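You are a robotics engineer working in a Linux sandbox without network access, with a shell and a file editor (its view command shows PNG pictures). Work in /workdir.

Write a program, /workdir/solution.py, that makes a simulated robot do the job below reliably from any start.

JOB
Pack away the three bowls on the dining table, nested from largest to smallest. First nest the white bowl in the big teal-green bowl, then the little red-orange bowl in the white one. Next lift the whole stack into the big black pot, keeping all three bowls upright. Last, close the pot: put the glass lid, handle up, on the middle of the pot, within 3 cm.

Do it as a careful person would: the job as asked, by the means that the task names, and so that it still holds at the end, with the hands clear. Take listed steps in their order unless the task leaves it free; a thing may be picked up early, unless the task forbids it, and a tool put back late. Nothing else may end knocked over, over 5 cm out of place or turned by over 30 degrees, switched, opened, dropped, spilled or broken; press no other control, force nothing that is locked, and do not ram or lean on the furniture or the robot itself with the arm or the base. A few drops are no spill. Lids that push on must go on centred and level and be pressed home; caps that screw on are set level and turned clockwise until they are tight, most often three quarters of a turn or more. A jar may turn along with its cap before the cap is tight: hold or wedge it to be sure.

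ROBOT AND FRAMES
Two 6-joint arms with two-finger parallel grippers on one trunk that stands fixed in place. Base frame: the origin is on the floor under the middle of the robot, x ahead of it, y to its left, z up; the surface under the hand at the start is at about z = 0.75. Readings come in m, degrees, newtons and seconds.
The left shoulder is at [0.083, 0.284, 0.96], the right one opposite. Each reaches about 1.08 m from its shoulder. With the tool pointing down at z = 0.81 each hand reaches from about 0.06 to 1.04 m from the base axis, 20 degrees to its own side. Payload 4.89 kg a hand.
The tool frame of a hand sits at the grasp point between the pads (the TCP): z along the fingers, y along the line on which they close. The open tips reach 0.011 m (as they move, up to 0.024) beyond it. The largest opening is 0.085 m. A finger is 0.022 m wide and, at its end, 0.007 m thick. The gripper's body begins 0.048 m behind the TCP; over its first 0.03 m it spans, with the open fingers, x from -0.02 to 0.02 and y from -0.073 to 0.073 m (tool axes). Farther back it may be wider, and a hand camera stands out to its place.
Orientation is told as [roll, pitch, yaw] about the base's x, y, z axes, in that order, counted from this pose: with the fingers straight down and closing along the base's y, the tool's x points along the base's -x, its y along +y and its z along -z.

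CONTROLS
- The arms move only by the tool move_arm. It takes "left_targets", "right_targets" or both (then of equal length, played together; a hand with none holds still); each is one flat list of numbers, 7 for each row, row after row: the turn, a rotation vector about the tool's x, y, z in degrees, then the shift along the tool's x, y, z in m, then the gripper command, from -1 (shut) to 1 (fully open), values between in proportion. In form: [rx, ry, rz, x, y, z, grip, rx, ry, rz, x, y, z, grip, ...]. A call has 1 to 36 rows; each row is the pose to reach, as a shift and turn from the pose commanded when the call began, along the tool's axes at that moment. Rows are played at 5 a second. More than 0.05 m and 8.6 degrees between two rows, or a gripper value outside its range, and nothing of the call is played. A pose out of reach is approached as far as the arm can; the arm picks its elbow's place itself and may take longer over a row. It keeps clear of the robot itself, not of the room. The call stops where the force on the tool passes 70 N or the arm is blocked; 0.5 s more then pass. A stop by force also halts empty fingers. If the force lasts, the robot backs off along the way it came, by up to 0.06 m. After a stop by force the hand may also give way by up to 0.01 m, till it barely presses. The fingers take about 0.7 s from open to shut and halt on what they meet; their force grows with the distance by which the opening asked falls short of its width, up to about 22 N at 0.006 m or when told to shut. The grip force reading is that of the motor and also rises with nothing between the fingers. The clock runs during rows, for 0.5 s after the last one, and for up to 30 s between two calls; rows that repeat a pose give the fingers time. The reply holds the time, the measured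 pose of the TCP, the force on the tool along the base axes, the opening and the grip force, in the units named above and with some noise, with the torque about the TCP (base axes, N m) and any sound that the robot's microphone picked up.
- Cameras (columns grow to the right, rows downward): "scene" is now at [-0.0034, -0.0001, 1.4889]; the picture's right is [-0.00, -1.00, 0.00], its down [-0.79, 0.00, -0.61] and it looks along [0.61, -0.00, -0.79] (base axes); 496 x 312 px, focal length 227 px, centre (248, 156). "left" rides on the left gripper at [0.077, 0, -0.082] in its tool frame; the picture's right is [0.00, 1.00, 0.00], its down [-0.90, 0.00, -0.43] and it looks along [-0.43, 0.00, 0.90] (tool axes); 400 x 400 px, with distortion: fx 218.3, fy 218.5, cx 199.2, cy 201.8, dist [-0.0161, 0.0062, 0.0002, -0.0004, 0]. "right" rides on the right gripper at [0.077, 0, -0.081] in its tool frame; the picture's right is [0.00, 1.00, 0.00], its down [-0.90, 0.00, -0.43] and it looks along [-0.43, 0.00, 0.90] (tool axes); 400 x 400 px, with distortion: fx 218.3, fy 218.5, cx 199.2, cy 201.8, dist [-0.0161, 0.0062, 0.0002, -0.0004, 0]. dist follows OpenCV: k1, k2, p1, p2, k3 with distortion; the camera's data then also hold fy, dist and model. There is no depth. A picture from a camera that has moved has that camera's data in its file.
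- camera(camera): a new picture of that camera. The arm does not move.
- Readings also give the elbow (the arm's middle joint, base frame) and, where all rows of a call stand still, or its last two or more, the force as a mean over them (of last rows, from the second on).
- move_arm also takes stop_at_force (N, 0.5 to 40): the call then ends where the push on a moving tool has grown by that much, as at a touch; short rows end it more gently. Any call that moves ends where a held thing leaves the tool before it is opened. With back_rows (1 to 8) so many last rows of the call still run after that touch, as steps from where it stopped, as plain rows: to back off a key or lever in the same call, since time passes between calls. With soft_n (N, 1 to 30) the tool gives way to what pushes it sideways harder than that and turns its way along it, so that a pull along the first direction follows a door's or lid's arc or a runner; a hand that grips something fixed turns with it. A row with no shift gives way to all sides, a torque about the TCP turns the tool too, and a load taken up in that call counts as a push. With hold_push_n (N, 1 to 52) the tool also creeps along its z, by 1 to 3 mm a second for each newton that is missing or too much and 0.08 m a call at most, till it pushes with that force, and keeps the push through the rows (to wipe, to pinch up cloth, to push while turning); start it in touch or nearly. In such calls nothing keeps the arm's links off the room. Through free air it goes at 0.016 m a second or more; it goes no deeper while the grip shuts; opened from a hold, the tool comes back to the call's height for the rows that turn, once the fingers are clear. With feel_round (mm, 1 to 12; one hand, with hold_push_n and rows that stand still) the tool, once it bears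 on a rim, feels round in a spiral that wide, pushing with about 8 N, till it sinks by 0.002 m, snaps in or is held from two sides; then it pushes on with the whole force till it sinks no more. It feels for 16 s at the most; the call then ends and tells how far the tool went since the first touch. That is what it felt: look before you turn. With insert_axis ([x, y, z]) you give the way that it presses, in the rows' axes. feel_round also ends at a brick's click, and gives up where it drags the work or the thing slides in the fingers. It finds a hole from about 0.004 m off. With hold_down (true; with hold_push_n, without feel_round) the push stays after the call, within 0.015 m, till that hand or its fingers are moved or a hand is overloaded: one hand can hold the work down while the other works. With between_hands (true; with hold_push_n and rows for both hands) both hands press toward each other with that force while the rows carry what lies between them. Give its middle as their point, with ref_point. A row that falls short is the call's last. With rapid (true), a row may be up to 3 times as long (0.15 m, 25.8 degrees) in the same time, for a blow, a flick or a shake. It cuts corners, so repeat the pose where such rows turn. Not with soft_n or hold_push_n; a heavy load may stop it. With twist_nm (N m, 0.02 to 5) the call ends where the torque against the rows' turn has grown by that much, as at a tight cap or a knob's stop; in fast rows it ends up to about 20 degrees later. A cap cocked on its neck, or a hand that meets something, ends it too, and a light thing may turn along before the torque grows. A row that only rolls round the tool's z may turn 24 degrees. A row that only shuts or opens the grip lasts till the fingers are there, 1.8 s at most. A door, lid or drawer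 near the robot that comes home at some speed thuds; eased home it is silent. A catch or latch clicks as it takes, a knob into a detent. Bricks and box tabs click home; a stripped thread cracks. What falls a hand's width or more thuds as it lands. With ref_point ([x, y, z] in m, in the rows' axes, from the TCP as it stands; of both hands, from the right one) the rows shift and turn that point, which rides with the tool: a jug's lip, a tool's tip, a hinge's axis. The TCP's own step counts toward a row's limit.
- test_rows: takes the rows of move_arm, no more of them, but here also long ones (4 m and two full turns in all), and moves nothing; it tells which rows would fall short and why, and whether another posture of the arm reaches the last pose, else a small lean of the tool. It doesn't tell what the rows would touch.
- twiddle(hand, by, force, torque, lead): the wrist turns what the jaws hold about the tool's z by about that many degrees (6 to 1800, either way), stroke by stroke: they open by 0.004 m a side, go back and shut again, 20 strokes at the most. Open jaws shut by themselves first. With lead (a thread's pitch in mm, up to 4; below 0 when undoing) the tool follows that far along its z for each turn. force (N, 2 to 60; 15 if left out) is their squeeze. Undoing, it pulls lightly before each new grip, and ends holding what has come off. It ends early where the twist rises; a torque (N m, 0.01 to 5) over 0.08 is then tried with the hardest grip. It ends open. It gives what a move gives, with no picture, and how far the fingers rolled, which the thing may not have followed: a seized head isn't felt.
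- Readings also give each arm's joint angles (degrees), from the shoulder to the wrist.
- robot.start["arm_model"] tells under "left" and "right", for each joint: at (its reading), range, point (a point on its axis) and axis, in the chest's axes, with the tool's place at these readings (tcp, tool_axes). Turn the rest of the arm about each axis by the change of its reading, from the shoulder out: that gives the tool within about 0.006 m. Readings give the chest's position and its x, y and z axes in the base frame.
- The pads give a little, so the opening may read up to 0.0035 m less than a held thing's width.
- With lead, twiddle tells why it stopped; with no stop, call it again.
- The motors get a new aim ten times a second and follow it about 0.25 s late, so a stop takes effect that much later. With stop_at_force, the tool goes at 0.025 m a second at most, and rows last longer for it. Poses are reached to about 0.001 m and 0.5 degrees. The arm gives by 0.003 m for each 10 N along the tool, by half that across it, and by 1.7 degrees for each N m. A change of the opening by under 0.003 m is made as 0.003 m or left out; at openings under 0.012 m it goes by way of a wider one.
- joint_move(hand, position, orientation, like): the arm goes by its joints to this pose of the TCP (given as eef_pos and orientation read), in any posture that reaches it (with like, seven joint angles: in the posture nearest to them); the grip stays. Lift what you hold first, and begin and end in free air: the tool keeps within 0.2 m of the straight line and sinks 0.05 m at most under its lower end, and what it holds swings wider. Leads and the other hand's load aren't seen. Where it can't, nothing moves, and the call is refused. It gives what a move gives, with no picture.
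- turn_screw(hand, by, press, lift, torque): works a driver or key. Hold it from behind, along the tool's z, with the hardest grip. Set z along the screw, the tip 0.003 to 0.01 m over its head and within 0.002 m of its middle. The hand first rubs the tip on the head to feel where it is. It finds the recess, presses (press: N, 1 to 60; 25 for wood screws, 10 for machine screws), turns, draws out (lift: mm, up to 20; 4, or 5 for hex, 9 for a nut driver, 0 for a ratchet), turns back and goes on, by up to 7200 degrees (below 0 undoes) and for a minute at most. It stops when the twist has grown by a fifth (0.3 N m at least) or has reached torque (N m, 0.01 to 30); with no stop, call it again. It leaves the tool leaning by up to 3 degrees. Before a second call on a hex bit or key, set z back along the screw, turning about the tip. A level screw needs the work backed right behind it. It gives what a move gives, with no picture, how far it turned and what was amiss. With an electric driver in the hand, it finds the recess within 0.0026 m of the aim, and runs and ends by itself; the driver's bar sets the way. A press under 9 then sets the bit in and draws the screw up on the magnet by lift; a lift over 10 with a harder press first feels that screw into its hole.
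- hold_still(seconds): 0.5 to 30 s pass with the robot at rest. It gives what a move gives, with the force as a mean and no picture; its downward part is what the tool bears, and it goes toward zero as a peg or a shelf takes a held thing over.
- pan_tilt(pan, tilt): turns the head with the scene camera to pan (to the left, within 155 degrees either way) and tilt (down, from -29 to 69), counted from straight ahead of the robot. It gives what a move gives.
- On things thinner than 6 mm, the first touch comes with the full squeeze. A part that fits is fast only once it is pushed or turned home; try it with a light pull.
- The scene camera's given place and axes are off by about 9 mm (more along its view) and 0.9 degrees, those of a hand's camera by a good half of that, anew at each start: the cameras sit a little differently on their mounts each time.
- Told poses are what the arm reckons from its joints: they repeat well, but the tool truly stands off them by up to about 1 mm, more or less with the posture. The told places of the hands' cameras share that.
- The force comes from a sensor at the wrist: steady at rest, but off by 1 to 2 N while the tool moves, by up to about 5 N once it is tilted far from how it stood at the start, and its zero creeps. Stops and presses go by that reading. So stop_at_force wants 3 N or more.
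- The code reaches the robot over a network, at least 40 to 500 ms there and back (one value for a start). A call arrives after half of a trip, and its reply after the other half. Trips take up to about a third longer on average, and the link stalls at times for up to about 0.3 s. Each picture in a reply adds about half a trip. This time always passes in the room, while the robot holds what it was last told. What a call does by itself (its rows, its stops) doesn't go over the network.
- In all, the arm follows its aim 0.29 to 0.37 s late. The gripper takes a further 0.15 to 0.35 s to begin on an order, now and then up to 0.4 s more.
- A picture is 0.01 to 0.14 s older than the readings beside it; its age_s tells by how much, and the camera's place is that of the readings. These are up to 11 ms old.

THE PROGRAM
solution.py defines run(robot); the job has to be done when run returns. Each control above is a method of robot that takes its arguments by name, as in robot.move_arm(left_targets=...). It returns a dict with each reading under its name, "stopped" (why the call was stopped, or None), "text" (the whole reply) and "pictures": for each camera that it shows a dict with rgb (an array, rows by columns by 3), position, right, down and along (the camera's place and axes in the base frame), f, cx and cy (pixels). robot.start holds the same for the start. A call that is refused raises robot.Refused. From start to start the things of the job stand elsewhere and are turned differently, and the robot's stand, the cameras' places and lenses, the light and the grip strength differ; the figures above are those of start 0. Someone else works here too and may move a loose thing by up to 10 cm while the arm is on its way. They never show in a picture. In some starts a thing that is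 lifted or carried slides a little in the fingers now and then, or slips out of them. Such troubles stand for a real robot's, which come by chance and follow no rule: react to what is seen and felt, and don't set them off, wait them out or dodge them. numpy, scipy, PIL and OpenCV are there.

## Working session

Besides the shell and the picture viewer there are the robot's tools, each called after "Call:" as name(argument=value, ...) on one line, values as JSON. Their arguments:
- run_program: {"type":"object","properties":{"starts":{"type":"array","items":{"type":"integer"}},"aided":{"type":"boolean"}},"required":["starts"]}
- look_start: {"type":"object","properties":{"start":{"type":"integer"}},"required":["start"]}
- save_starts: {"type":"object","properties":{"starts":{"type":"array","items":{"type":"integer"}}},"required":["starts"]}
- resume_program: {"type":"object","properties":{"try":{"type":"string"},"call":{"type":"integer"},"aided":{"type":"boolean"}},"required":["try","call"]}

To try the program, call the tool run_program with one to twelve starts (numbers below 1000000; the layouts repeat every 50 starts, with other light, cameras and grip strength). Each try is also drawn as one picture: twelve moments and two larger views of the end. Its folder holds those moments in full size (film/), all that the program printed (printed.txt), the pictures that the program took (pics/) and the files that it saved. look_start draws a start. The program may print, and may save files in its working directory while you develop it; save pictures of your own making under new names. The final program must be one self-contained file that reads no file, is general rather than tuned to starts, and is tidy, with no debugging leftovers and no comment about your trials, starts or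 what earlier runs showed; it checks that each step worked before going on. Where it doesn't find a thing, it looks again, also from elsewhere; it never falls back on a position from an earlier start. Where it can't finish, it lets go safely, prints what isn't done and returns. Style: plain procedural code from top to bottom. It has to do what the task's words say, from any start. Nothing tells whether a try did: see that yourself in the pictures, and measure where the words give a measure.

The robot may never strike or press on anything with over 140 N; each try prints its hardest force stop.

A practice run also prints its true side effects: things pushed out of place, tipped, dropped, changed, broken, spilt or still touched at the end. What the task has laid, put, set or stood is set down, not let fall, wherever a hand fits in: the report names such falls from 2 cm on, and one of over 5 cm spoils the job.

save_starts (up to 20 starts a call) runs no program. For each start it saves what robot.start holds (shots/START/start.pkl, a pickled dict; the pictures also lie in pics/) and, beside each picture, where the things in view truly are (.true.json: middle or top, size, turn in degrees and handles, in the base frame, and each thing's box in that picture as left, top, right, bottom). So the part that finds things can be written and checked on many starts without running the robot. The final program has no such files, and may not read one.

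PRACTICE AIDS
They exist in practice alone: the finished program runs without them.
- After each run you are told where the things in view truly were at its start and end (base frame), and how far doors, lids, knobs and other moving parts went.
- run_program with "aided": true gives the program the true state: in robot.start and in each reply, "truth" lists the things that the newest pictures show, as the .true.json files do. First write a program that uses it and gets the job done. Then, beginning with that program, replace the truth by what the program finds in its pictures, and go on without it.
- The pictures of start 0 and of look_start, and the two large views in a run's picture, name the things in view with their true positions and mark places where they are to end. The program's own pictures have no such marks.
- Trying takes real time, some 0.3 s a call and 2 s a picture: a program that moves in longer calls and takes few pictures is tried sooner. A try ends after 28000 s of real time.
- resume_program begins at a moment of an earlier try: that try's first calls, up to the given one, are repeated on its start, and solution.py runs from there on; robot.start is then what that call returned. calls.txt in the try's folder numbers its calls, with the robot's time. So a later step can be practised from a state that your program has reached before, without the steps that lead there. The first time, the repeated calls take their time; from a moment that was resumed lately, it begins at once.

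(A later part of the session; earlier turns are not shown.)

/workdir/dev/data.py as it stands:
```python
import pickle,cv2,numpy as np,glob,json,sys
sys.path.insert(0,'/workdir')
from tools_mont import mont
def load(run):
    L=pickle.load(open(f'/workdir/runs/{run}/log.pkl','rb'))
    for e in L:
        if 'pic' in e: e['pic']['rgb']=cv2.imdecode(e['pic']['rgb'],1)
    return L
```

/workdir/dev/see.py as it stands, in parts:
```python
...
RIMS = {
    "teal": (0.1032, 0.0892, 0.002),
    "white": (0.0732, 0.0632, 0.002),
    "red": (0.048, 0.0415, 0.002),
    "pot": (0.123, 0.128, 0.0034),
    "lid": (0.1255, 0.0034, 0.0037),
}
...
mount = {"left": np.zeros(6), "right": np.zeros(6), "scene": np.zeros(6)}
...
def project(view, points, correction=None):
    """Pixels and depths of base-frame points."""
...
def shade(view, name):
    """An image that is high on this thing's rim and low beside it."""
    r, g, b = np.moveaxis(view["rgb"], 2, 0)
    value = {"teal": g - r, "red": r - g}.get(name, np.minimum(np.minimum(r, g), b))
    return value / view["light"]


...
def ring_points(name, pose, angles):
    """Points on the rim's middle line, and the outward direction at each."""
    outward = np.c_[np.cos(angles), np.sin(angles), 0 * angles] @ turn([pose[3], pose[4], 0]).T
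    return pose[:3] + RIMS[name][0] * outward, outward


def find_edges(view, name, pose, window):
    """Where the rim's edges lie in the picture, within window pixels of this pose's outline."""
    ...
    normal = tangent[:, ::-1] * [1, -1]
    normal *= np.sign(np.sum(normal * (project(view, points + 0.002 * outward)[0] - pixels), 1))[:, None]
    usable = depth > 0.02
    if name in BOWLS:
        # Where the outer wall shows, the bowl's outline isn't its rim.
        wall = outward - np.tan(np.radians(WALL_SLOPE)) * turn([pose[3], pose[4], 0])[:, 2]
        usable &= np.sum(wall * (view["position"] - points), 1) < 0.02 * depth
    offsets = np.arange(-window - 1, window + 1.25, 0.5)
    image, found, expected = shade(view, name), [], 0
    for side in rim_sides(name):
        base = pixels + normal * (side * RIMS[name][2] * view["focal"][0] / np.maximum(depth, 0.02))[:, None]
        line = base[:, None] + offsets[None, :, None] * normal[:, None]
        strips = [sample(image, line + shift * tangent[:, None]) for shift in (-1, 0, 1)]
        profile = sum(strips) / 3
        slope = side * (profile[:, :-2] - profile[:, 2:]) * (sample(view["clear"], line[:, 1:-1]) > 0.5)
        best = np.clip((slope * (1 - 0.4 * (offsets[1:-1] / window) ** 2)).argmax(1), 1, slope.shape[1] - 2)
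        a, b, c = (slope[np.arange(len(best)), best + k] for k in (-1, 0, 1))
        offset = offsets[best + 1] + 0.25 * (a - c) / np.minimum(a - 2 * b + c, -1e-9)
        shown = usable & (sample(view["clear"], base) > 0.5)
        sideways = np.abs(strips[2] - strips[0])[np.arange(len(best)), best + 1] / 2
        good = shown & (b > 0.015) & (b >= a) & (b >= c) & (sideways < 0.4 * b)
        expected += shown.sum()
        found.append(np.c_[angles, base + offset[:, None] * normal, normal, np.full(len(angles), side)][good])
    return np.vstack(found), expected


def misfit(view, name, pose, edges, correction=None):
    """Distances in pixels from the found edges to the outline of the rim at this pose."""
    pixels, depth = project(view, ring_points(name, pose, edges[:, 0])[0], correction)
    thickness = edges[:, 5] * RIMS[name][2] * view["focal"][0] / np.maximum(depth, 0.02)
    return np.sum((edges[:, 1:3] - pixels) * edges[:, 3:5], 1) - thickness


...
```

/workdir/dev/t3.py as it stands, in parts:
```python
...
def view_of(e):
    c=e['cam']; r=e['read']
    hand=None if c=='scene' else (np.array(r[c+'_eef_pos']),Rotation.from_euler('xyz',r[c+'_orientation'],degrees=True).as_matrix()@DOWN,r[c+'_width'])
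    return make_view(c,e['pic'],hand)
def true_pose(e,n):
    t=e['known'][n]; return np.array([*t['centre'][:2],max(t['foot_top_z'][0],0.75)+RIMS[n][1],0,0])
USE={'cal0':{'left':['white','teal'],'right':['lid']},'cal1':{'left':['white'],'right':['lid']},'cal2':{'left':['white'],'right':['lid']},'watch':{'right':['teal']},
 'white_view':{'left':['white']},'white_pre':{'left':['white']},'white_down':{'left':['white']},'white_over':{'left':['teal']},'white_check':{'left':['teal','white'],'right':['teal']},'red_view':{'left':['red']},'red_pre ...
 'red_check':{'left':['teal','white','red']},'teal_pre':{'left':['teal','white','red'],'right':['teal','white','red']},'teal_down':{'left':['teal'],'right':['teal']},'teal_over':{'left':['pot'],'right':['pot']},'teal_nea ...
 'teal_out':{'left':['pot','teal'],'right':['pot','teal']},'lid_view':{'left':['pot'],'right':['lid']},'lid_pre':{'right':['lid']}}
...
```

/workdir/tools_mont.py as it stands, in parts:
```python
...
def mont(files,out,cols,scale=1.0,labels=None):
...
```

View /workdir/v/a.png

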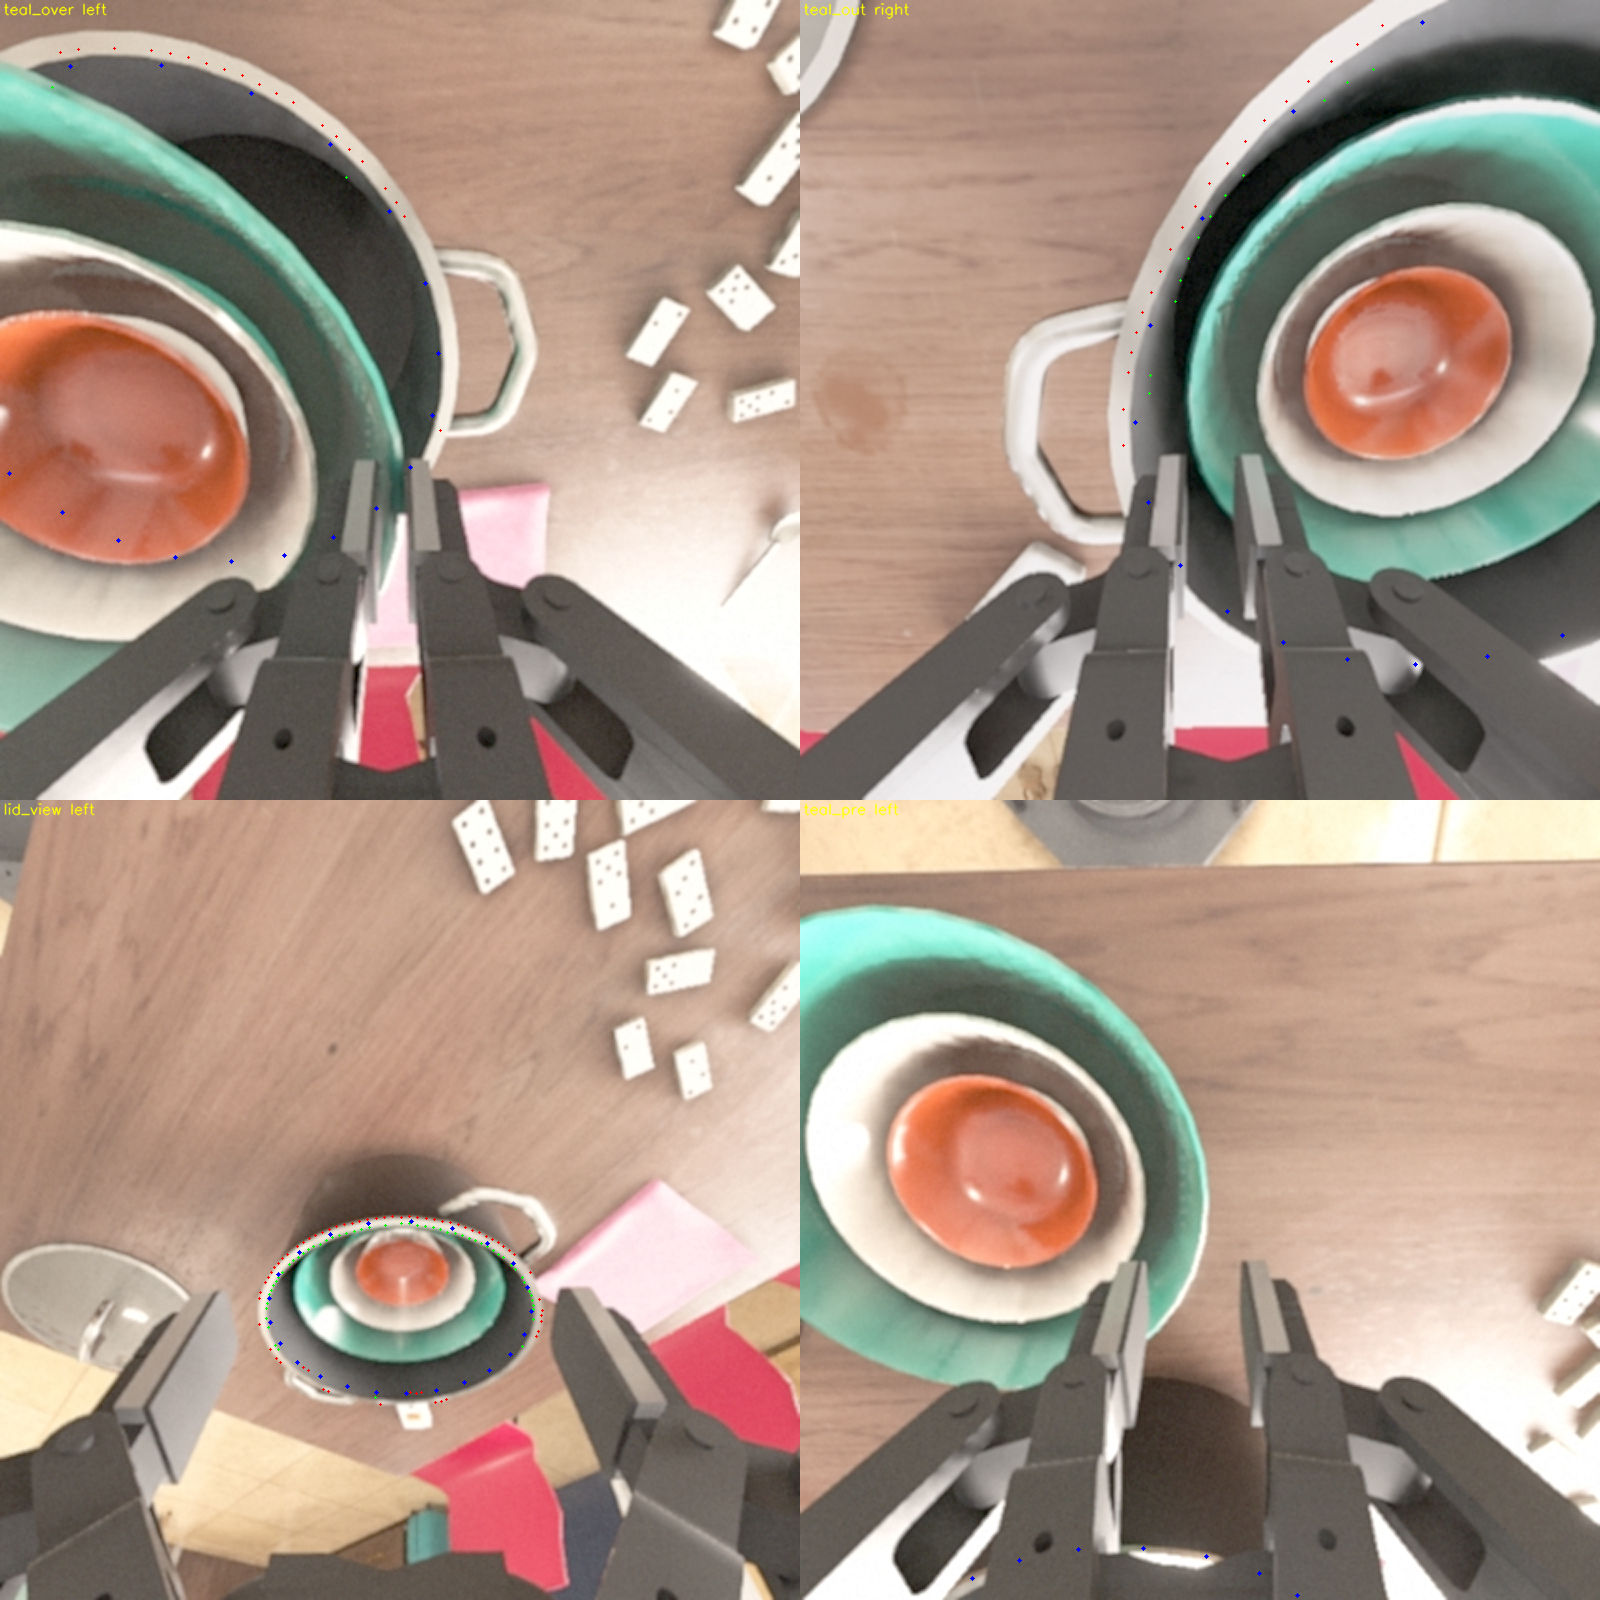

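```bash
cd /workdir; cat > dev/t6.py <<'EOF'
import sys; sys.path.insert(0,'/workdir/dev')
from t3 import *
MT=pickle.load(open('/workdir/dev/mounts.pkl','rb'))
RIMS['pot']=(0.127,0.129,0.0035)
obs=[]
for run in ['006_start1','006_start4','006_start10','006_start14']:
    L=load(run)
    for c in('left','right'): mount[c][:]=MT[run,c]
    for e in L:
        if e['cam']!='scene' and 'pot' in USE.get(e['tag'],{}).get(e['cam'],[]): obs.append([view_of(e),e,MT[run,e['cam']].copy(),None])
for it in range(4):
    for o in obs:
        mount[o[0]['name']][:]=o[2]; o[3]=find_edges(o[0],'pot',true_pose(o[1],'pot'),5 if it<2 else 2.5)[0]
    def res(x):
        RIMS['pot']=tuple(x); return np.concatenate([misfit(v,'pot',true_pose(e,'pot'),ed,m) for v,e,m,ed in obs])
    x=least_squares(res,RIMS['pot'],loss='cauchy',f_scale=0.7,x_scale=0.002).x; r=res(x)
    print(np.round(x,5).tolist(),len(r),np.median(np.abs(r)),np.mean(np.abs(r)<1.2))
EOF
python3 dev/t6.py
```

```text
[0.12766, 0.13392, 0.0035] 1991 0.3990931806356004 0.8528377699648418
[0.12768, 0.13413, 0.00349] 2209 0.39423121115249593 0.8605703938433681
[0.12769, 0.13413, 0.00348] 1973 0.3650715331022487 0.9300557526609224
[0.1277, 0.13414, 0.00348] 1956 0.3621922789595464 0.9335378323108384
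```

```bash
cd /workdir; sed -i 's/"pot": (0.123, 0.128, 0.0034)/"pot": (0.1277, 0.134, 0.0035)/' dev/see.py; python3 dev/t3.py 006_start1 006_start4 006_start10 006_start14; python3 dev/t4.py 006_start1 006_start4 006_start10 006_start14
```

```text
{'teal': [0.103, 0.0895, 0.002], 'white': [0.0731, 0.0634, 0.002], 'red': [0.0477, 0.0416, 0.002], 'pot': [0.1275, 0.1341, 0.0035], 'lid': [0.1254, 0.0039, 0.0036]}
('006_start1', 'left') [2.6  0.58 1.9 ] [ 0.06 -0.19  0.74]
('006_start1', 'right') [-3.97 -1.01  1.52] [-0.38  0.41  0.8 ]
('006_start4', 'left') [ 0.33  3.64 -8.31] [0.32 0.16 0.48]
('006_start4', 'right') [-4.11  0.53 -1.14] [0.41 0.11 0.07]
('006_start10', 'left') [-3.73  5.12  8.51] [-0.09 -0.01 -0.  ]
('006_start10', 'right') [ 7.46 -6.    7.85] [-0.42 -0.56  0.06]
('006_start14', 'left') [ 1.   -0.29  3.78] [-0.22 -0.34 -0.59]
('006_start14', 'right') [-1.65 -2.36 -4.94] [-0.04 -0.24  0.66]
teal 2187 median abs 0.28 in 1.2: 0.96
white 3696 median abs 0.25 in 1.2: 0.99
red 1522 median abs 0.35 in 1.2: 0.92
pot 2107 median abs 0.28 in 1.2: 0.96
lid 4383 median abs 0.41 in 1.2: 0.9
006_start1 left mount diff [-2.1   0.97  0.15] [ 0.27  0.52 -0.6 ] med 0.12
006_start1 right mount diff [0.63 0.3  0.72] [ 0.03 -0.   -0.6 ] med 0.28
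  handle  0(0.68/0.46) 0(0.68/0.47) 2(0.71/0.49) 0(0.72/0.44) 2(0.70/0.45) -6(0.50/0.42) 0(0.70/0.44) -3(0.67/0.53)
006_start4 left mount diff [-2.12 -0.22  0.28] [-0.08  0.35 -0.27] med 0.1
006_start4 right mount diff [ 1.57 -0.99  0.01] [-0.05 -0.15 -0.1 ] med 0.28
  handle  0(0.70/0.52) -2(0.78/0.52) 4(0.70/0.63) 2(0.74/0.60) 0(0.73/0.51) -2(0.67/0.49)
006_start10 left mount diff [-0.82  0.73  0.26] [0.08 0.16 0.15] med 0.18
006_start10 right mount diff [0.27 0.5  0.66] [ 0.19 -0.03 -0.33] med 0.31
  handle  -2(0.73/0.53) -6(0.67/0.59) 0(0.77/0.56) 2(0.76/0.56) -2(0.74/0.52) 2(0.64/0.46)
006_start14 left mount diff [-1.43  0.16  0.21] [0.17 0.28 0.57] med 0.11
006_start14 right mount diff [-0.21  1.14  0.65] [ 0.16  0.25 -0.63] med 0.29
  handle  -2(0.74/0.51) -2(0.74/0.52) -0(0.75/0.55) -2(0.73/0.53) -2(0.74/0.51) -0(0.73/0.53) -2(0.74/0.50) -2(0.76/0.54)
white_view white l    |  0.1 -0.0 0.47/0.00 f0.95 a0.78 c1.0 |  0.5 -0.6 0.48/0.00 f0.96 a0.78 c1.0 |  1.0  0.1 0.42/0.00 f0.84 a0.68 c1.0 | -0.4  0.1 0.44/0.00 f0.89 a0.72 c1.0
white_pre white l     |  1.3 -0.2 0.46/0.00 f0.93 a0.62 c1.0 |  0.6 -1.2 0.47/0.00 f0.95 a0.57 c1.0 |  1.1  0.2 0.43/0.00 f0.86 a0.54 c1.0 | -0.6 -0.5 0.45/0.00 f0.89 a0.62 c1.0
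white_down white l    |  1.4 -0.5 0.19/0.00 f0.84 a0.23 c1.0 |  1.0 -1.4 0.22/0.00 f0.82 a0.27 c1.0 |  2.3 -0.4 0.17/0.00 f0.83 a0.20 c1.0 | -0.8 -1.3 0.17/0.00 f0.79 a0.22 c1.0
white_over teal l     |  1.0 -0.9 0.07/0.00 f0.37 a0.28 c0.5 |  1.0 -1.1 0.06/0.00 f0.37 a0.28 c0.5 |  0.7 -0.2 0.07/0.00 f0.38 a0.28 c0.5 |  0.1 -0.3 0.06/0.00 f0.36 a0.28 c0.4
white_over teal r     | -0.2  2.0 0.05/0.00 f0.34 a0.23 c0.5 | -0.2  3.4 0.08/0.00 f0.42 a0.29 c0.5 | -0.3  0.8 0.15/0.00 f0.55 a0.38 c0.6 |  0.2  3.7 0.04/0.00 f0.28 a0.19 c0.5
white_over teal lr    |  0.9 -0.9 0.07/0.00 f0.27 a0.39 c0.5 |  0.9 -1.1 0.08/0.00 f0.29 a0.42 c0.5 |  0.6 -0.2 0.15/0.00 f0.45 a0.64 c0.5 |  0.0 -0.4 0.11/0.00 f0.34 a0.50 c0.5
white_check white l   | -0.3  0.1 0.46/0.00 f0.92 a0.92 c1.0 |  0.7 -0.3 0.45/0.00 f0.91 a0.91 c1.0 |  0.5  0.1 0.46/0.00 f0.92 a0.92 c1.0 | -0.7  0.8 0.44/0.00 f0.88 a0.88 c1.0
red_view red l        |  0.2 -1.4 0.34/0.00 f0.71 a0.71 c1.0 |  0.3 -2.0 0.38/0.00 f0.81 a0.78 c0.9 |  0.8 -0.7 0.34/0.00 f0.72 a0.69 c0.9 | -0.5 -1.1 0.33/0.00 f0.70 a0.70 c0.9
red_pre red l         |  0.2 -1.8 0.13/0.00 f0.49 a0.31 c0.8 |  0.3 -2.9 0.20/0.00 f0.60 a0.39 c0.8 |  0.4 -1.2 0.11/0.00 f0.45 a0.28 c0.8 | -1.0 -1.4 0.05/0.00 f0.31 a0.21 c0.8
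red_down red l        |  2.6 -3.3 0.08/0.00 f0.47 a0.23 c0.7 |  1.9 -3.9 0.06/0.00 f0.39 a0.18 c0.7 |  1.8 -2.4 0.05/0.00 f0.38 a0.17 c0.7 | -0.6 -2.1 0.05/0.00 f0.37 a0.17 c0.7
red_over white lr     |  0.6  0.2 0.22/0.00 f0.56 a0.83 c0.7 |  0.8 -0.6 0.23/0.00 f0.59 a0.87 c0.7 |  0.5  0.4 0.21/0.00 f0.56 a0.82 c0.7 | -0.6  0.2 0.22/0.00 f0.57 a0.84 c0.7
red_over teal lr      |  0.7 -0.4 0.15/0.00 f0.56 a0.79 c0.4 |  0.6 -1.1 0.15/0.00 f0.53 a0.74 c0.4 |  0.4  0.1 0.16/0.00 f0.59 a0.82 c0.4 |  0.1 -0.1 0.13/0.00 f0.50 a0.71 c0.3
red_check red l       | -0.8 -0.5 0.38/0.00 f0.77 a0.77 c1.0 |  0.7 -1.0 0.41/0.00 f0.82 a0.82 c1.0 |  0.4 -0.3 0.38/0.00 f0.76 a0.76 c1.0 | -0.3  0.3 0.35/0.00 f0.71 a0.71 c1.0
red_check white l     | -0.4  0.1 0.35/0.00 f0.96 a0.96 c0.6 |  0.4 -0.2 0.33/0.00 f0.92 a0.92 c0.6 |  0.4  0.2 0.32/0.00 f0.87 a0.87 c0.6 | -0.8  1.0 0.32/0.00 f0.88 a0.88 c0.6
red_check teal l      | -0.6 -0.7 0.32/0.00 f0.77 a0.66 c0.7 | -0.1 -0.8 0.37/0.00 f0.90 a0.75 c0.7 | -0.0 -0.2 0.30/0.00 f0.75 a0.62 c0.7 | -0.8  0.6 0.32/0.00 f0.79 a0.68 c0.7
teal_pre teal lr      |  1.4 -0.9 0.15/0.00 f0.46 a0.43 c0.6 |  1.0 -1.3 0.17/0.00 f0.49 a0.48 c0.6 |  0.2 -0.4 0.24/0.00 f0.66 a0.62 c0.6 | -0.1  0.5 0.18/0.00 f0.53 a0.52 c0.5
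teal_down teal lr     |  2.0 -1.0 0.06/0.00 f0.44 a0.28 c0.3 |  1.0 -1.5 0.04/0.00 f0.37 a0.23 c0.3 |  0.9 -0.4 0.05/0.00 f0.42 a0.24 c0.3 |  0.4  0.6 0.05/0.00 f0.41 a0.26 c0.2
teal_over pot lr      |  1.3 -0.5 0.16/0.00 f0.53 a0.50 c0.4 |  1.1 -1.2 0.12/0.03 f0.46 a0.45 c0.4 |  0.5 -0.5 0.13/0.02 f0.47 a0.50 c0.4 |  0.4  0.3 0.17/0.03 f0.55 a0.54 c0.4
teal_near pot lr      |  2.0 -0.7 0.11/0.00 f0.58 a0.24 c0.7 |  1.1 -0.8 0.10/0.00 f0.53 a0.23 c0.7 |  0.8 -0.3 0.16/0.00 f0.75 a0.29 c0.7 |  0.6 -0.0 0.10/0.00 f0.55 a0.24 c0.7
teal_out teal lr      |  3.0  0.1 0.09/0.00 f0.37 a0.33 c0.6 |  2.0 -1.8 0.12/0.00 f0.43 a0.40 c0.5 |  0.7 -1.3 0.10/0.00 f0.37 a0.37 c0.6 |  0.8  2.0 0.10/0.00 f0.40 a0.38 c0.5
teal_out pot lr       |  1.7 -0.8 0.11/0.00 f0.58 a0.26 c0.7 |  1.1 -0.5 0.12/0.00 f0.56 a0.27 c0.7 |  0.9 -0.2 0.21/0.00 f0.76 a0.34 c0.7 |  0.4  0.3 0.13/0.00 f0.60 a0.27 c0.7
lid_view pot l        |  2.2  1.8 0.27/0.00 f0.83 a0.83 c0.5 |  1.5 -0.3 0.33/0.00 f0.88 a0.86 c0.6 |  0.9 -0.4 0.30/0.00 f0.80 a0.80 c0.6 | -1.0 -0.0 0.28/0.00 f0.79 a0.79 c0.6
lid_view lid r        |  0.9 -0.3 0.42/0.00 f0.85 a0.85 c1.0 | -0.9  0.6 0.46/0.00 f0.93 a0.93 c1.0 | -0.5 -0.6 0.45/0.00 f0.90 a0.90 c1.0 |  0.0  0.8 0.46/0.00 f0.93 a0.93 c1.0
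lid_pre lid r         | -0.1  2.0 0.23/0.00 f0.55 a0.42 c1.0 | -0.8 -0.3 0.22/0.00 f0.53 a0.42 c1.0 |  1.5  0.3 0.24/0.00 f0.54 a0.44 c1.0 |  0.5  0.7 0.22/0.00 f0.52 a0.41 c1.0
lid_down lid r        | -0.2  2.5 0.10/0.00 f0.47 a0.21 c1.0 | -0.9  2.5 0.07/0.00 f0.39 a0.18 c1.0 |  1.7  0.3 0.09/0.00 f0.44 a0.21 c1.0 | -0.1  3.3 0.12/0.00 f0.46 a0.26 c1.0
lid_over pot l        |  2.1  2.6 0.09/0.01 f0.54 a0.54 c0.0 |  1.3  0.1 0.10/0.00 f0.59 a0.57 c0.1 |  0.8  0.1 0.10/0.00 f0.54 a0.54 c0.1 | -1.2  0.6 0.09/0.02 f0.50 a0.50 c0.1
lid_out lid r         |  1.5  1.0 0.33/0.00 f0.65 a0.65 c1.0 |  0.2  0.9 0.28/0.00 f0.55 a0.55 c1.0 |  0.8  0.9 0.26/0.00 f0.53 a0.53 c1.0 |  0.0  1.1 0.33/0.00 f0.66 a0.66 c1.0
lid_out lid l         |  2.0  2.3 0.27/0.00 f0.53 a0.53 c1.0 | -0.6  3.2 0.21/0.00 f0.47 a0.45 c1.0 |  1.7 -0.2 0.31/0.00 f0.62 a0.62 c1.0 | -0.7  0.7 0.16/0.00 f0.40 a0.40 c1.0
lid_check lid l       | -0.0  0.8 0.37/0.00 f0.75 a0.73 c1.0 |  0.3 -0.7 0.42/0.00 f0.83 a0.76 c1.0 |  0.8 -0.1 0.42/0.00 f0.84 a0.82 c1.0 | -0.4  0.6 0.40/0.00 f0.80 a0.79 c1.0
```

```bash
cd /workdir; cp dev/see.py dev/see_v1.py; python3 - <<'EOF'
s=open('dev/see.py').read()
s=s.replace('''    "teal": (0.1032, 0.0892, 0.002),
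    "white": (0.0732, 0.0632, 0.002),
    "red": (0.048, 0.0415, 0.002),
    "pot": (0.1277, 0.134, 0.0035),
    "lid": (0.1255, 0.0034, 0.0037),''','''    "teal": (0.103, 0.0894, 0.002),
    "white": (0.0731, 0.0633, 0.002),
    "red": (0.0478, 0.0415, 0.002),
    "pot": (0.1275, 0.134, 0.0035),
    "lid": (0.1254, 0.0038, 0.0036),''')
s=s.replace('''    image, found, expected = shade(view, name), [], 0
''','''    grain = np.clip(0.2 / np.maximum(depth, 0.02), 1, 3)[:, None]
    image, found, expected = shade(view, name), [], 0
''')
s=s.replace("line = base[:, None] + offsets[None, :, None] * normal[:, None]","line = base[:, None] + offsets[None, :, None] * (grain * normal)[:, None]")
s=s.replace("line + shift * tangent[:, None]","line + shift * (grain * tangent)[:, None]")
s=s.replace("np.c_[angles, base + offset[:, None] * normal, normal, np.full(len(angles), side)][good]","np.c_[angles, base + offset[:, None] * grain * normal, normal, np.full(len(angles), side), grain][good]")
s=s.replace("return np.sum((edges[:, 1:3] - pixels) * edges[:, 3:5], 1) - thickness","return (np.sum((edges[:, 1:3] - pixels) * edges[:, 3:5], 1) - thickness) / edges[:, 6]")
open('dev/see.py','w').write(s)
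EOF
python3 dev/t4.py 006_start1 006_start4 006_start10 006_start14 | grep -v handle
```

```text
006_start1 left mount diff [-2.12  1.1   0.37] [ 0.3   0.52 -0.6 ] med 0.11
006_start1 right mount diff [0.72 0.9  0.71] [ 0.1  -0.01 -0.6 ] med 0.25
006_start4 left mount diff [-2.1  -0.11  0.51] [-0.06  0.35 -0.27] med 0.1
006_start4 right mount diff [ 1.66 -0.61 -0.09] [-0.01 -0.16 -0.11] med 0.26
006_start10 left mount diff [-0.79  0.82  0.48] [0.1  0.16 0.15] med 0.18
006_start10 right mount diff [0.09 0.28 0.44] [ 0.13 -0.01 -0.32] med 0.3
006_start14 left mount diff [-1.46  0.09  0.41] [0.15 0.28 0.57] med 0.12
006_start14 right mount diff [-0.19  0.94  0.52] [ 0.12  0.25 -0.64] med 0.28
white_view white l    |  0.1 -0.0 0.46/0.00 f0.93 a0.76 c1.0 |  0.5 -0.6 0.48/0.00 f0.97 a0.79 c1.0 |  1.1  0.2 0.42/0.00 f0.83 a0.67 c1.0 | -0.4  0.1 0.45/0.00 f0.91 a0.74 c1.0
white_pre white l     |  1.2 -0.0 0.44/0.00 f0.89 a0.59 c1.0 |  0.6 -1.1 0.48/0.00 f0.96 a0.58 c1.0 |  1.2  0.3 0.46/0.00 f0.92 a0.57 c1.0 | -0.6 -0.4 0.48/0.00 f0.95 a0.66 c1.0
white_down white l    |  1.4 -0.4 0.27/0.00 f1.00 a0.27 c1.0 |  1.7 -1.5 0.31/0.00 f0.97 a0.32 c1.0 |  2.3 -0.3 0.22/0.00 f0.96 a0.23 c1.0 | -0.9 -1.1 0.20/0.00 f0.85 a0.23 c1.0
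white_over teal l     |  1.0 -0.8 0.06/0.00 f0.35 a0.28 c0.5 |  1.0 -1.0 0.08/0.00 f0.40 a0.30 c0.5 |  0.7 -0.1 0.12/0.00 f0.51 a0.38 c0.5 | -0.0 -0.3 0.08/0.00 f0.42 a0.33 c0.4
white_over teal r     | -0.3  1.9 0.04/0.00 f0.30 a0.21 c0.5 |  0.1  3.6 0.07/0.00 f0.37 a0.26 c0.5 | -0.3  1.2 0.11/0.00 f0.48 a0.33 c0.6 | -0.2  1.1 0.04/0.00 f0.29 a0.20 c0.5
white_over teal lr    |  0.9 -0.8 0.12/0.00 f0.37 a0.53 c0.5 |  0.9 -1.0 0.10/0.00 f0.32 a0.47 c0.5 |  0.5 -0.1 0.16/0.00 f0.48 a0.69 c0.5 | -0.0 -0.3 0.11/0.00 f0.34 a0.50 c0.5
white_check white l   | -0.3  0.1 0.45/0.00 f0.91 a0.91 c1.0 |  0.7 -0.3 0.46/0.00 f0.93 a0.93 c1.0 |  0.5  0.1 0.46/0.00 f0.92 a0.91 c1.0 | -0.7  0.8 0.43/0.00 f0.87 a0.87 c1.0
red_view red l        |  0.2 -1.5 0.38/0.00 f0.79 a0.79 c1.0 |  0.2 -2.0 0.40/0.00 f0.85 a0.82 c0.9 |  0.7 -0.8 0.36/0.00 f0.78 a0.75 c0.9 | -0.5 -1.3 0.34/0.00 f0.72 a0.72 c0.9
red_pre red l         |  1.3 -2.6 0.16/0.00 f0.55 a0.36 c0.8 |  0.3 -2.8 0.32/0.00 f0.77 a0.50 c0.8 |  0.5 -1.7 0.18/0.00 f0.58 a0.37 c0.8 | -1.2 -1.7 0.10/0.00 f0.42 a0.28 c0.8
red_down red l        |  2.3 -3.0 0.21/0.00 f0.75 a0.36 c0.7 |  1.1 -2.9 0.17/0.01 f0.68 a0.32 c0.7 |  1.4 -1.9 0.19/0.00 f0.71 a0.33 c0.7 | -0.4 -2.5 0.12/0.00 f0.56 a0.27 c0.7
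red_over white lr     |  0.6  0.2 0.23/0.00 f0.60 a0.88 c0.7 |  0.8 -0.5 0.23/0.00 f0.60 a0.88 c0.7 |  0.6  0.5 0.23/0.00 f0.61 a0.89 c0.7 | -0.5  0.2 0.23/0.00 f0.57 a0.85 c0.7
red_over teal lr      |  0.6 -0.3 0.16/0.00 f0.58 a0.82 c0.4 |  0.6 -1.0 0.16/0.00 f0.58 a0.81 c0.4 |  0.4  0.2 0.19/0.00 f0.67 a0.93 c0.4 |  0.2 -0.0 0.15/0.00 f0.58 a0.83 c0.3
red_check red l       | -0.9 -0.5 0.42/0.00 f0.85 a0.85 c1.0 |  0.6 -1.0 0.40/0.00 f0.81 a0.81 c1.0 |  0.4 -0.3 0.43/0.00 f0.87 a0.87 c1.0 | -0.2  0.4 0.37/0.00 f0.74 a0.74 c1.0
red_check white l     | -0.4  0.1 0.35/0.00 f0.95 a0.95 c0.6 |  0.4 -0.2 0.34/0.00 f0.93 a0.93 c0.6 |  0.4  0.2 0.33/0.00 f0.88 a0.88 c0.6 | -0.8  1.0 0.32/0.00 f0.88 a0.88 c0.6
red_check teal l      | -0.7 -0.7 0.32/0.00 f0.77 a0.66 c0.7 | -0.2 -0.8 0.36/0.00 f0.87 a0.72 c0.7 | -0.0 -0.2 0.32/0.00 f0.78 a0.65 c0.7 | -0.8  0.6 0.34/0.00 f0.83 a0.71 c0.7
teal_pre teal lr      |  0.2 -0.2 0.19/0.00 f0.53 a0.50 c0.6 |  1.1 -1.0 0.20/0.00 f0.56 a0.54 c0.6 | -0.0 -0.3 0.29/0.00 f0.79 a0.75 c0.6 | -0.2  0.4 0.20/0.00 f0.60 a0.58 c0.5
teal_down teal lr     |  1.9 -0.7 0.10/0.00 f0.55 a0.34 c0.3 |  1.3 -1.0 0.08/0.00 f0.51 a0.31 c0.3 |  0.6 -0.3 0.16/0.00 f0.74 a0.42 c0.3 |  0.3  0.1 0.19/0.00 f0.80 a0.50 c0.3
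teal_over pot lr      |  1.2 -0.4 0.18/0.00 f0.59 a0.55 c0.4 |  1.0 -1.1 0.14/0.03 f0.49 a0.48 c0.4 |  0.2 -0.6 0.15/0.02 f0.54 a0.57 c0.4 |  0.1  0.2 0.19/0.03 f0.63 a0.61 c0.4
teal_near pot lr      |  1.9 -0.6 0.18/0.00 f0.74 a0.30 c0.7 |  1.1 -0.6 0.18/0.00 f0.70 a0.31 c0.7 |  0.4 -0.5 0.21/0.00 f0.86 a0.33 c0.7 |  0.3 -0.1 0.25/0.00 f0.87 a0.38 c0.7
teal_out teal lr      |  3.0  0.0 0.17/0.00 f0.53 a0.47 c0.6 |  2.3 -1.3 0.14/0.00 f0.46 a0.43 c0.5 |  1.6 -0.5 0.20/0.00 f0.55 a0.53 c0.6 |  1.6  1.4 0.10/0.00 f0.40 a0.37 c0.5
teal_out pot lr       |  1.6 -0.6 0.20/0.00 f0.77 a0.35 c0.7 |  1.0 -0.4 0.22/0.00 f0.77 a0.37 c0.7 |  0.5 -0.4 0.25/0.00 f0.83 a0.37 c0.7 |  0.1  0.1 0.25/0.00 f0.82 a0.38 c0.7
lid_view pot l        |  2.0  2.0 0.28/0.00 f0.85 a0.85 c0.5 |  1.3  0.0 0.32/0.00 f0.86 a0.84 c0.6 |  0.8 -0.1 0.29/0.00 f0.79 a0.79 c0.6 | -1.1  0.2 0.29/0.00 f0.81 a0.81 c0.6
lid_view lid r        |  1.0 -0.2 0.45/0.00 f0.90 a0.90 c1.0 | -0.9  0.7 0.46/0.00 f0.91 a0.91 c1.0 | -0.4 -0.6 0.44/0.00 f0.88 a0.88 c1.0 |  0.1  0.8 0.45/0.00 f0.91 a0.91 c1.0
lid_pre lid r         | -0.1  1.9 0.26/0.00 f0.58 a0.45 c1.0 | -1.0  1.9 0.28/0.00 f0.60 a0.47 c1.0 |  1.2  0.1 0.24/0.00 f0.54 a0.44 c1.0 |  0.5  0.8 0.25/0.00 f0.56 a0.44 c1.0
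lid_down lid r        | -0.4  2.5 0.10/0.00 f0.47 a0.21 c1.0 | -1.0  2.6 0.09/0.00 f0.45 a0.21 c1.0 |  1.5  0.1 0.11/0.00 f0.47 a0.23 c1.0 | -0.1  3.1 0.15/0.00 f0.50 a0.29 c1.0
lid_over pot l        |  1.9  2.8 0.08/0.01 f0.51 a0.51 c0.0 |  1.2  0.3 0.11/0.00 f0.62 a0.60 c0.1 |  0.7  0.3 0.10/0.00 f0.54 a0.54 c0.1 | -1.3  0.8 0.09/0.02 f0.51 a0.51 c0.1
lid_out lid r         |  1.6  1.0 0.34/0.00 f0.69 a0.68 c1.0 |  0.1  0.9 0.28/0.00 f0.56 a0.56 c1.0 |  0.6  0.8 0.27/0.00 f0.55 a0.55 c1.0 | -0.1  1.0 0.33/0.00 f0.66 a0.66 c1.0
lid_out lid l         |  1.5  2.6 0.26/0.00 f0.52 a0.52 c1.0 |  0.9 -0.1 0.24/0.00 f0.49 a0.49 c1.0 |  1.6 -0.1 0.32/0.00 f0.64 a0.64 c1.0 | -0.5  0.6 0.21/0.00 f0.45 a0.45 c1.0
lid_check lid l       | -0.2  0.9 0.36/0.00 f0.73 a0.72 c1.0 |  0.3 -0.8 0.44/0.00 f0.87 a0.79 c1.0 |  0.8 -0.1 0.43/0.00 f0.87 a0.84 c1.0 | -0.5  0.7 0.40/0.00 f0.80 a0.78 c1.0
```

```bash
cd /workdir; cat > dev/t5.py <<'EOF'
import sys; sys.path.insert(0,'/workdir/dev')
from t3 import *
MT=pickle.load(open('/workdir/dev/mounts.pkl','rb'))
run=sys.argv[1]; L=load(run)
for c in('left','right'): mount[c][:]=MT[run,c]
ims=[];lab=[]
for tag,c,n in [t.split(':') for t in sys.argv[2:]]:
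    e=[e for e in L if e['tag']==tag and e['cam']==c][-1]; v=view_of(e); tp=true_pose(e,n)
    im=cv2.resize(e['pic']['rgb'][...,::-1],None,fx=1.5,fy=1.5,interpolation=cv2.INTER_CUBIC).copy()
    ed,cnt=find_edges(v,n,tp,4); m=misfit(v,n,tp,ed)
    for x,q in zip(ed,m): cv2.circle(im,(int(x[1]*1.5+.25),int(x[2]*1.5+.25)),1,(0,0,255) if abs(q)>1.2 else (0,255,0),-1)
    px=project(v,ring_points(n,tp,np.linspace(0,6.283,24))[0])[0]
    for x in px: cv2.circle(im,(int(x[0]*1.5+.25),int(x[1]*1.5+.25)),2,(255,0,0),-1)
    ims.append(im); lab.append(f'{tag} {c} {n} {np.sum(abs(m)<1.2)}/{len(m)}/{cnt}')
mont(ims,'v/a.png',3,1,lab)
EOF
python3 dev/t5.py 006_start1 teal_pre:left:teal teal_pre:right:teal white_over:left:teal white_over:right:teal lid_pre:right:lid red_pre:left:red
```

```text
(no output)
```

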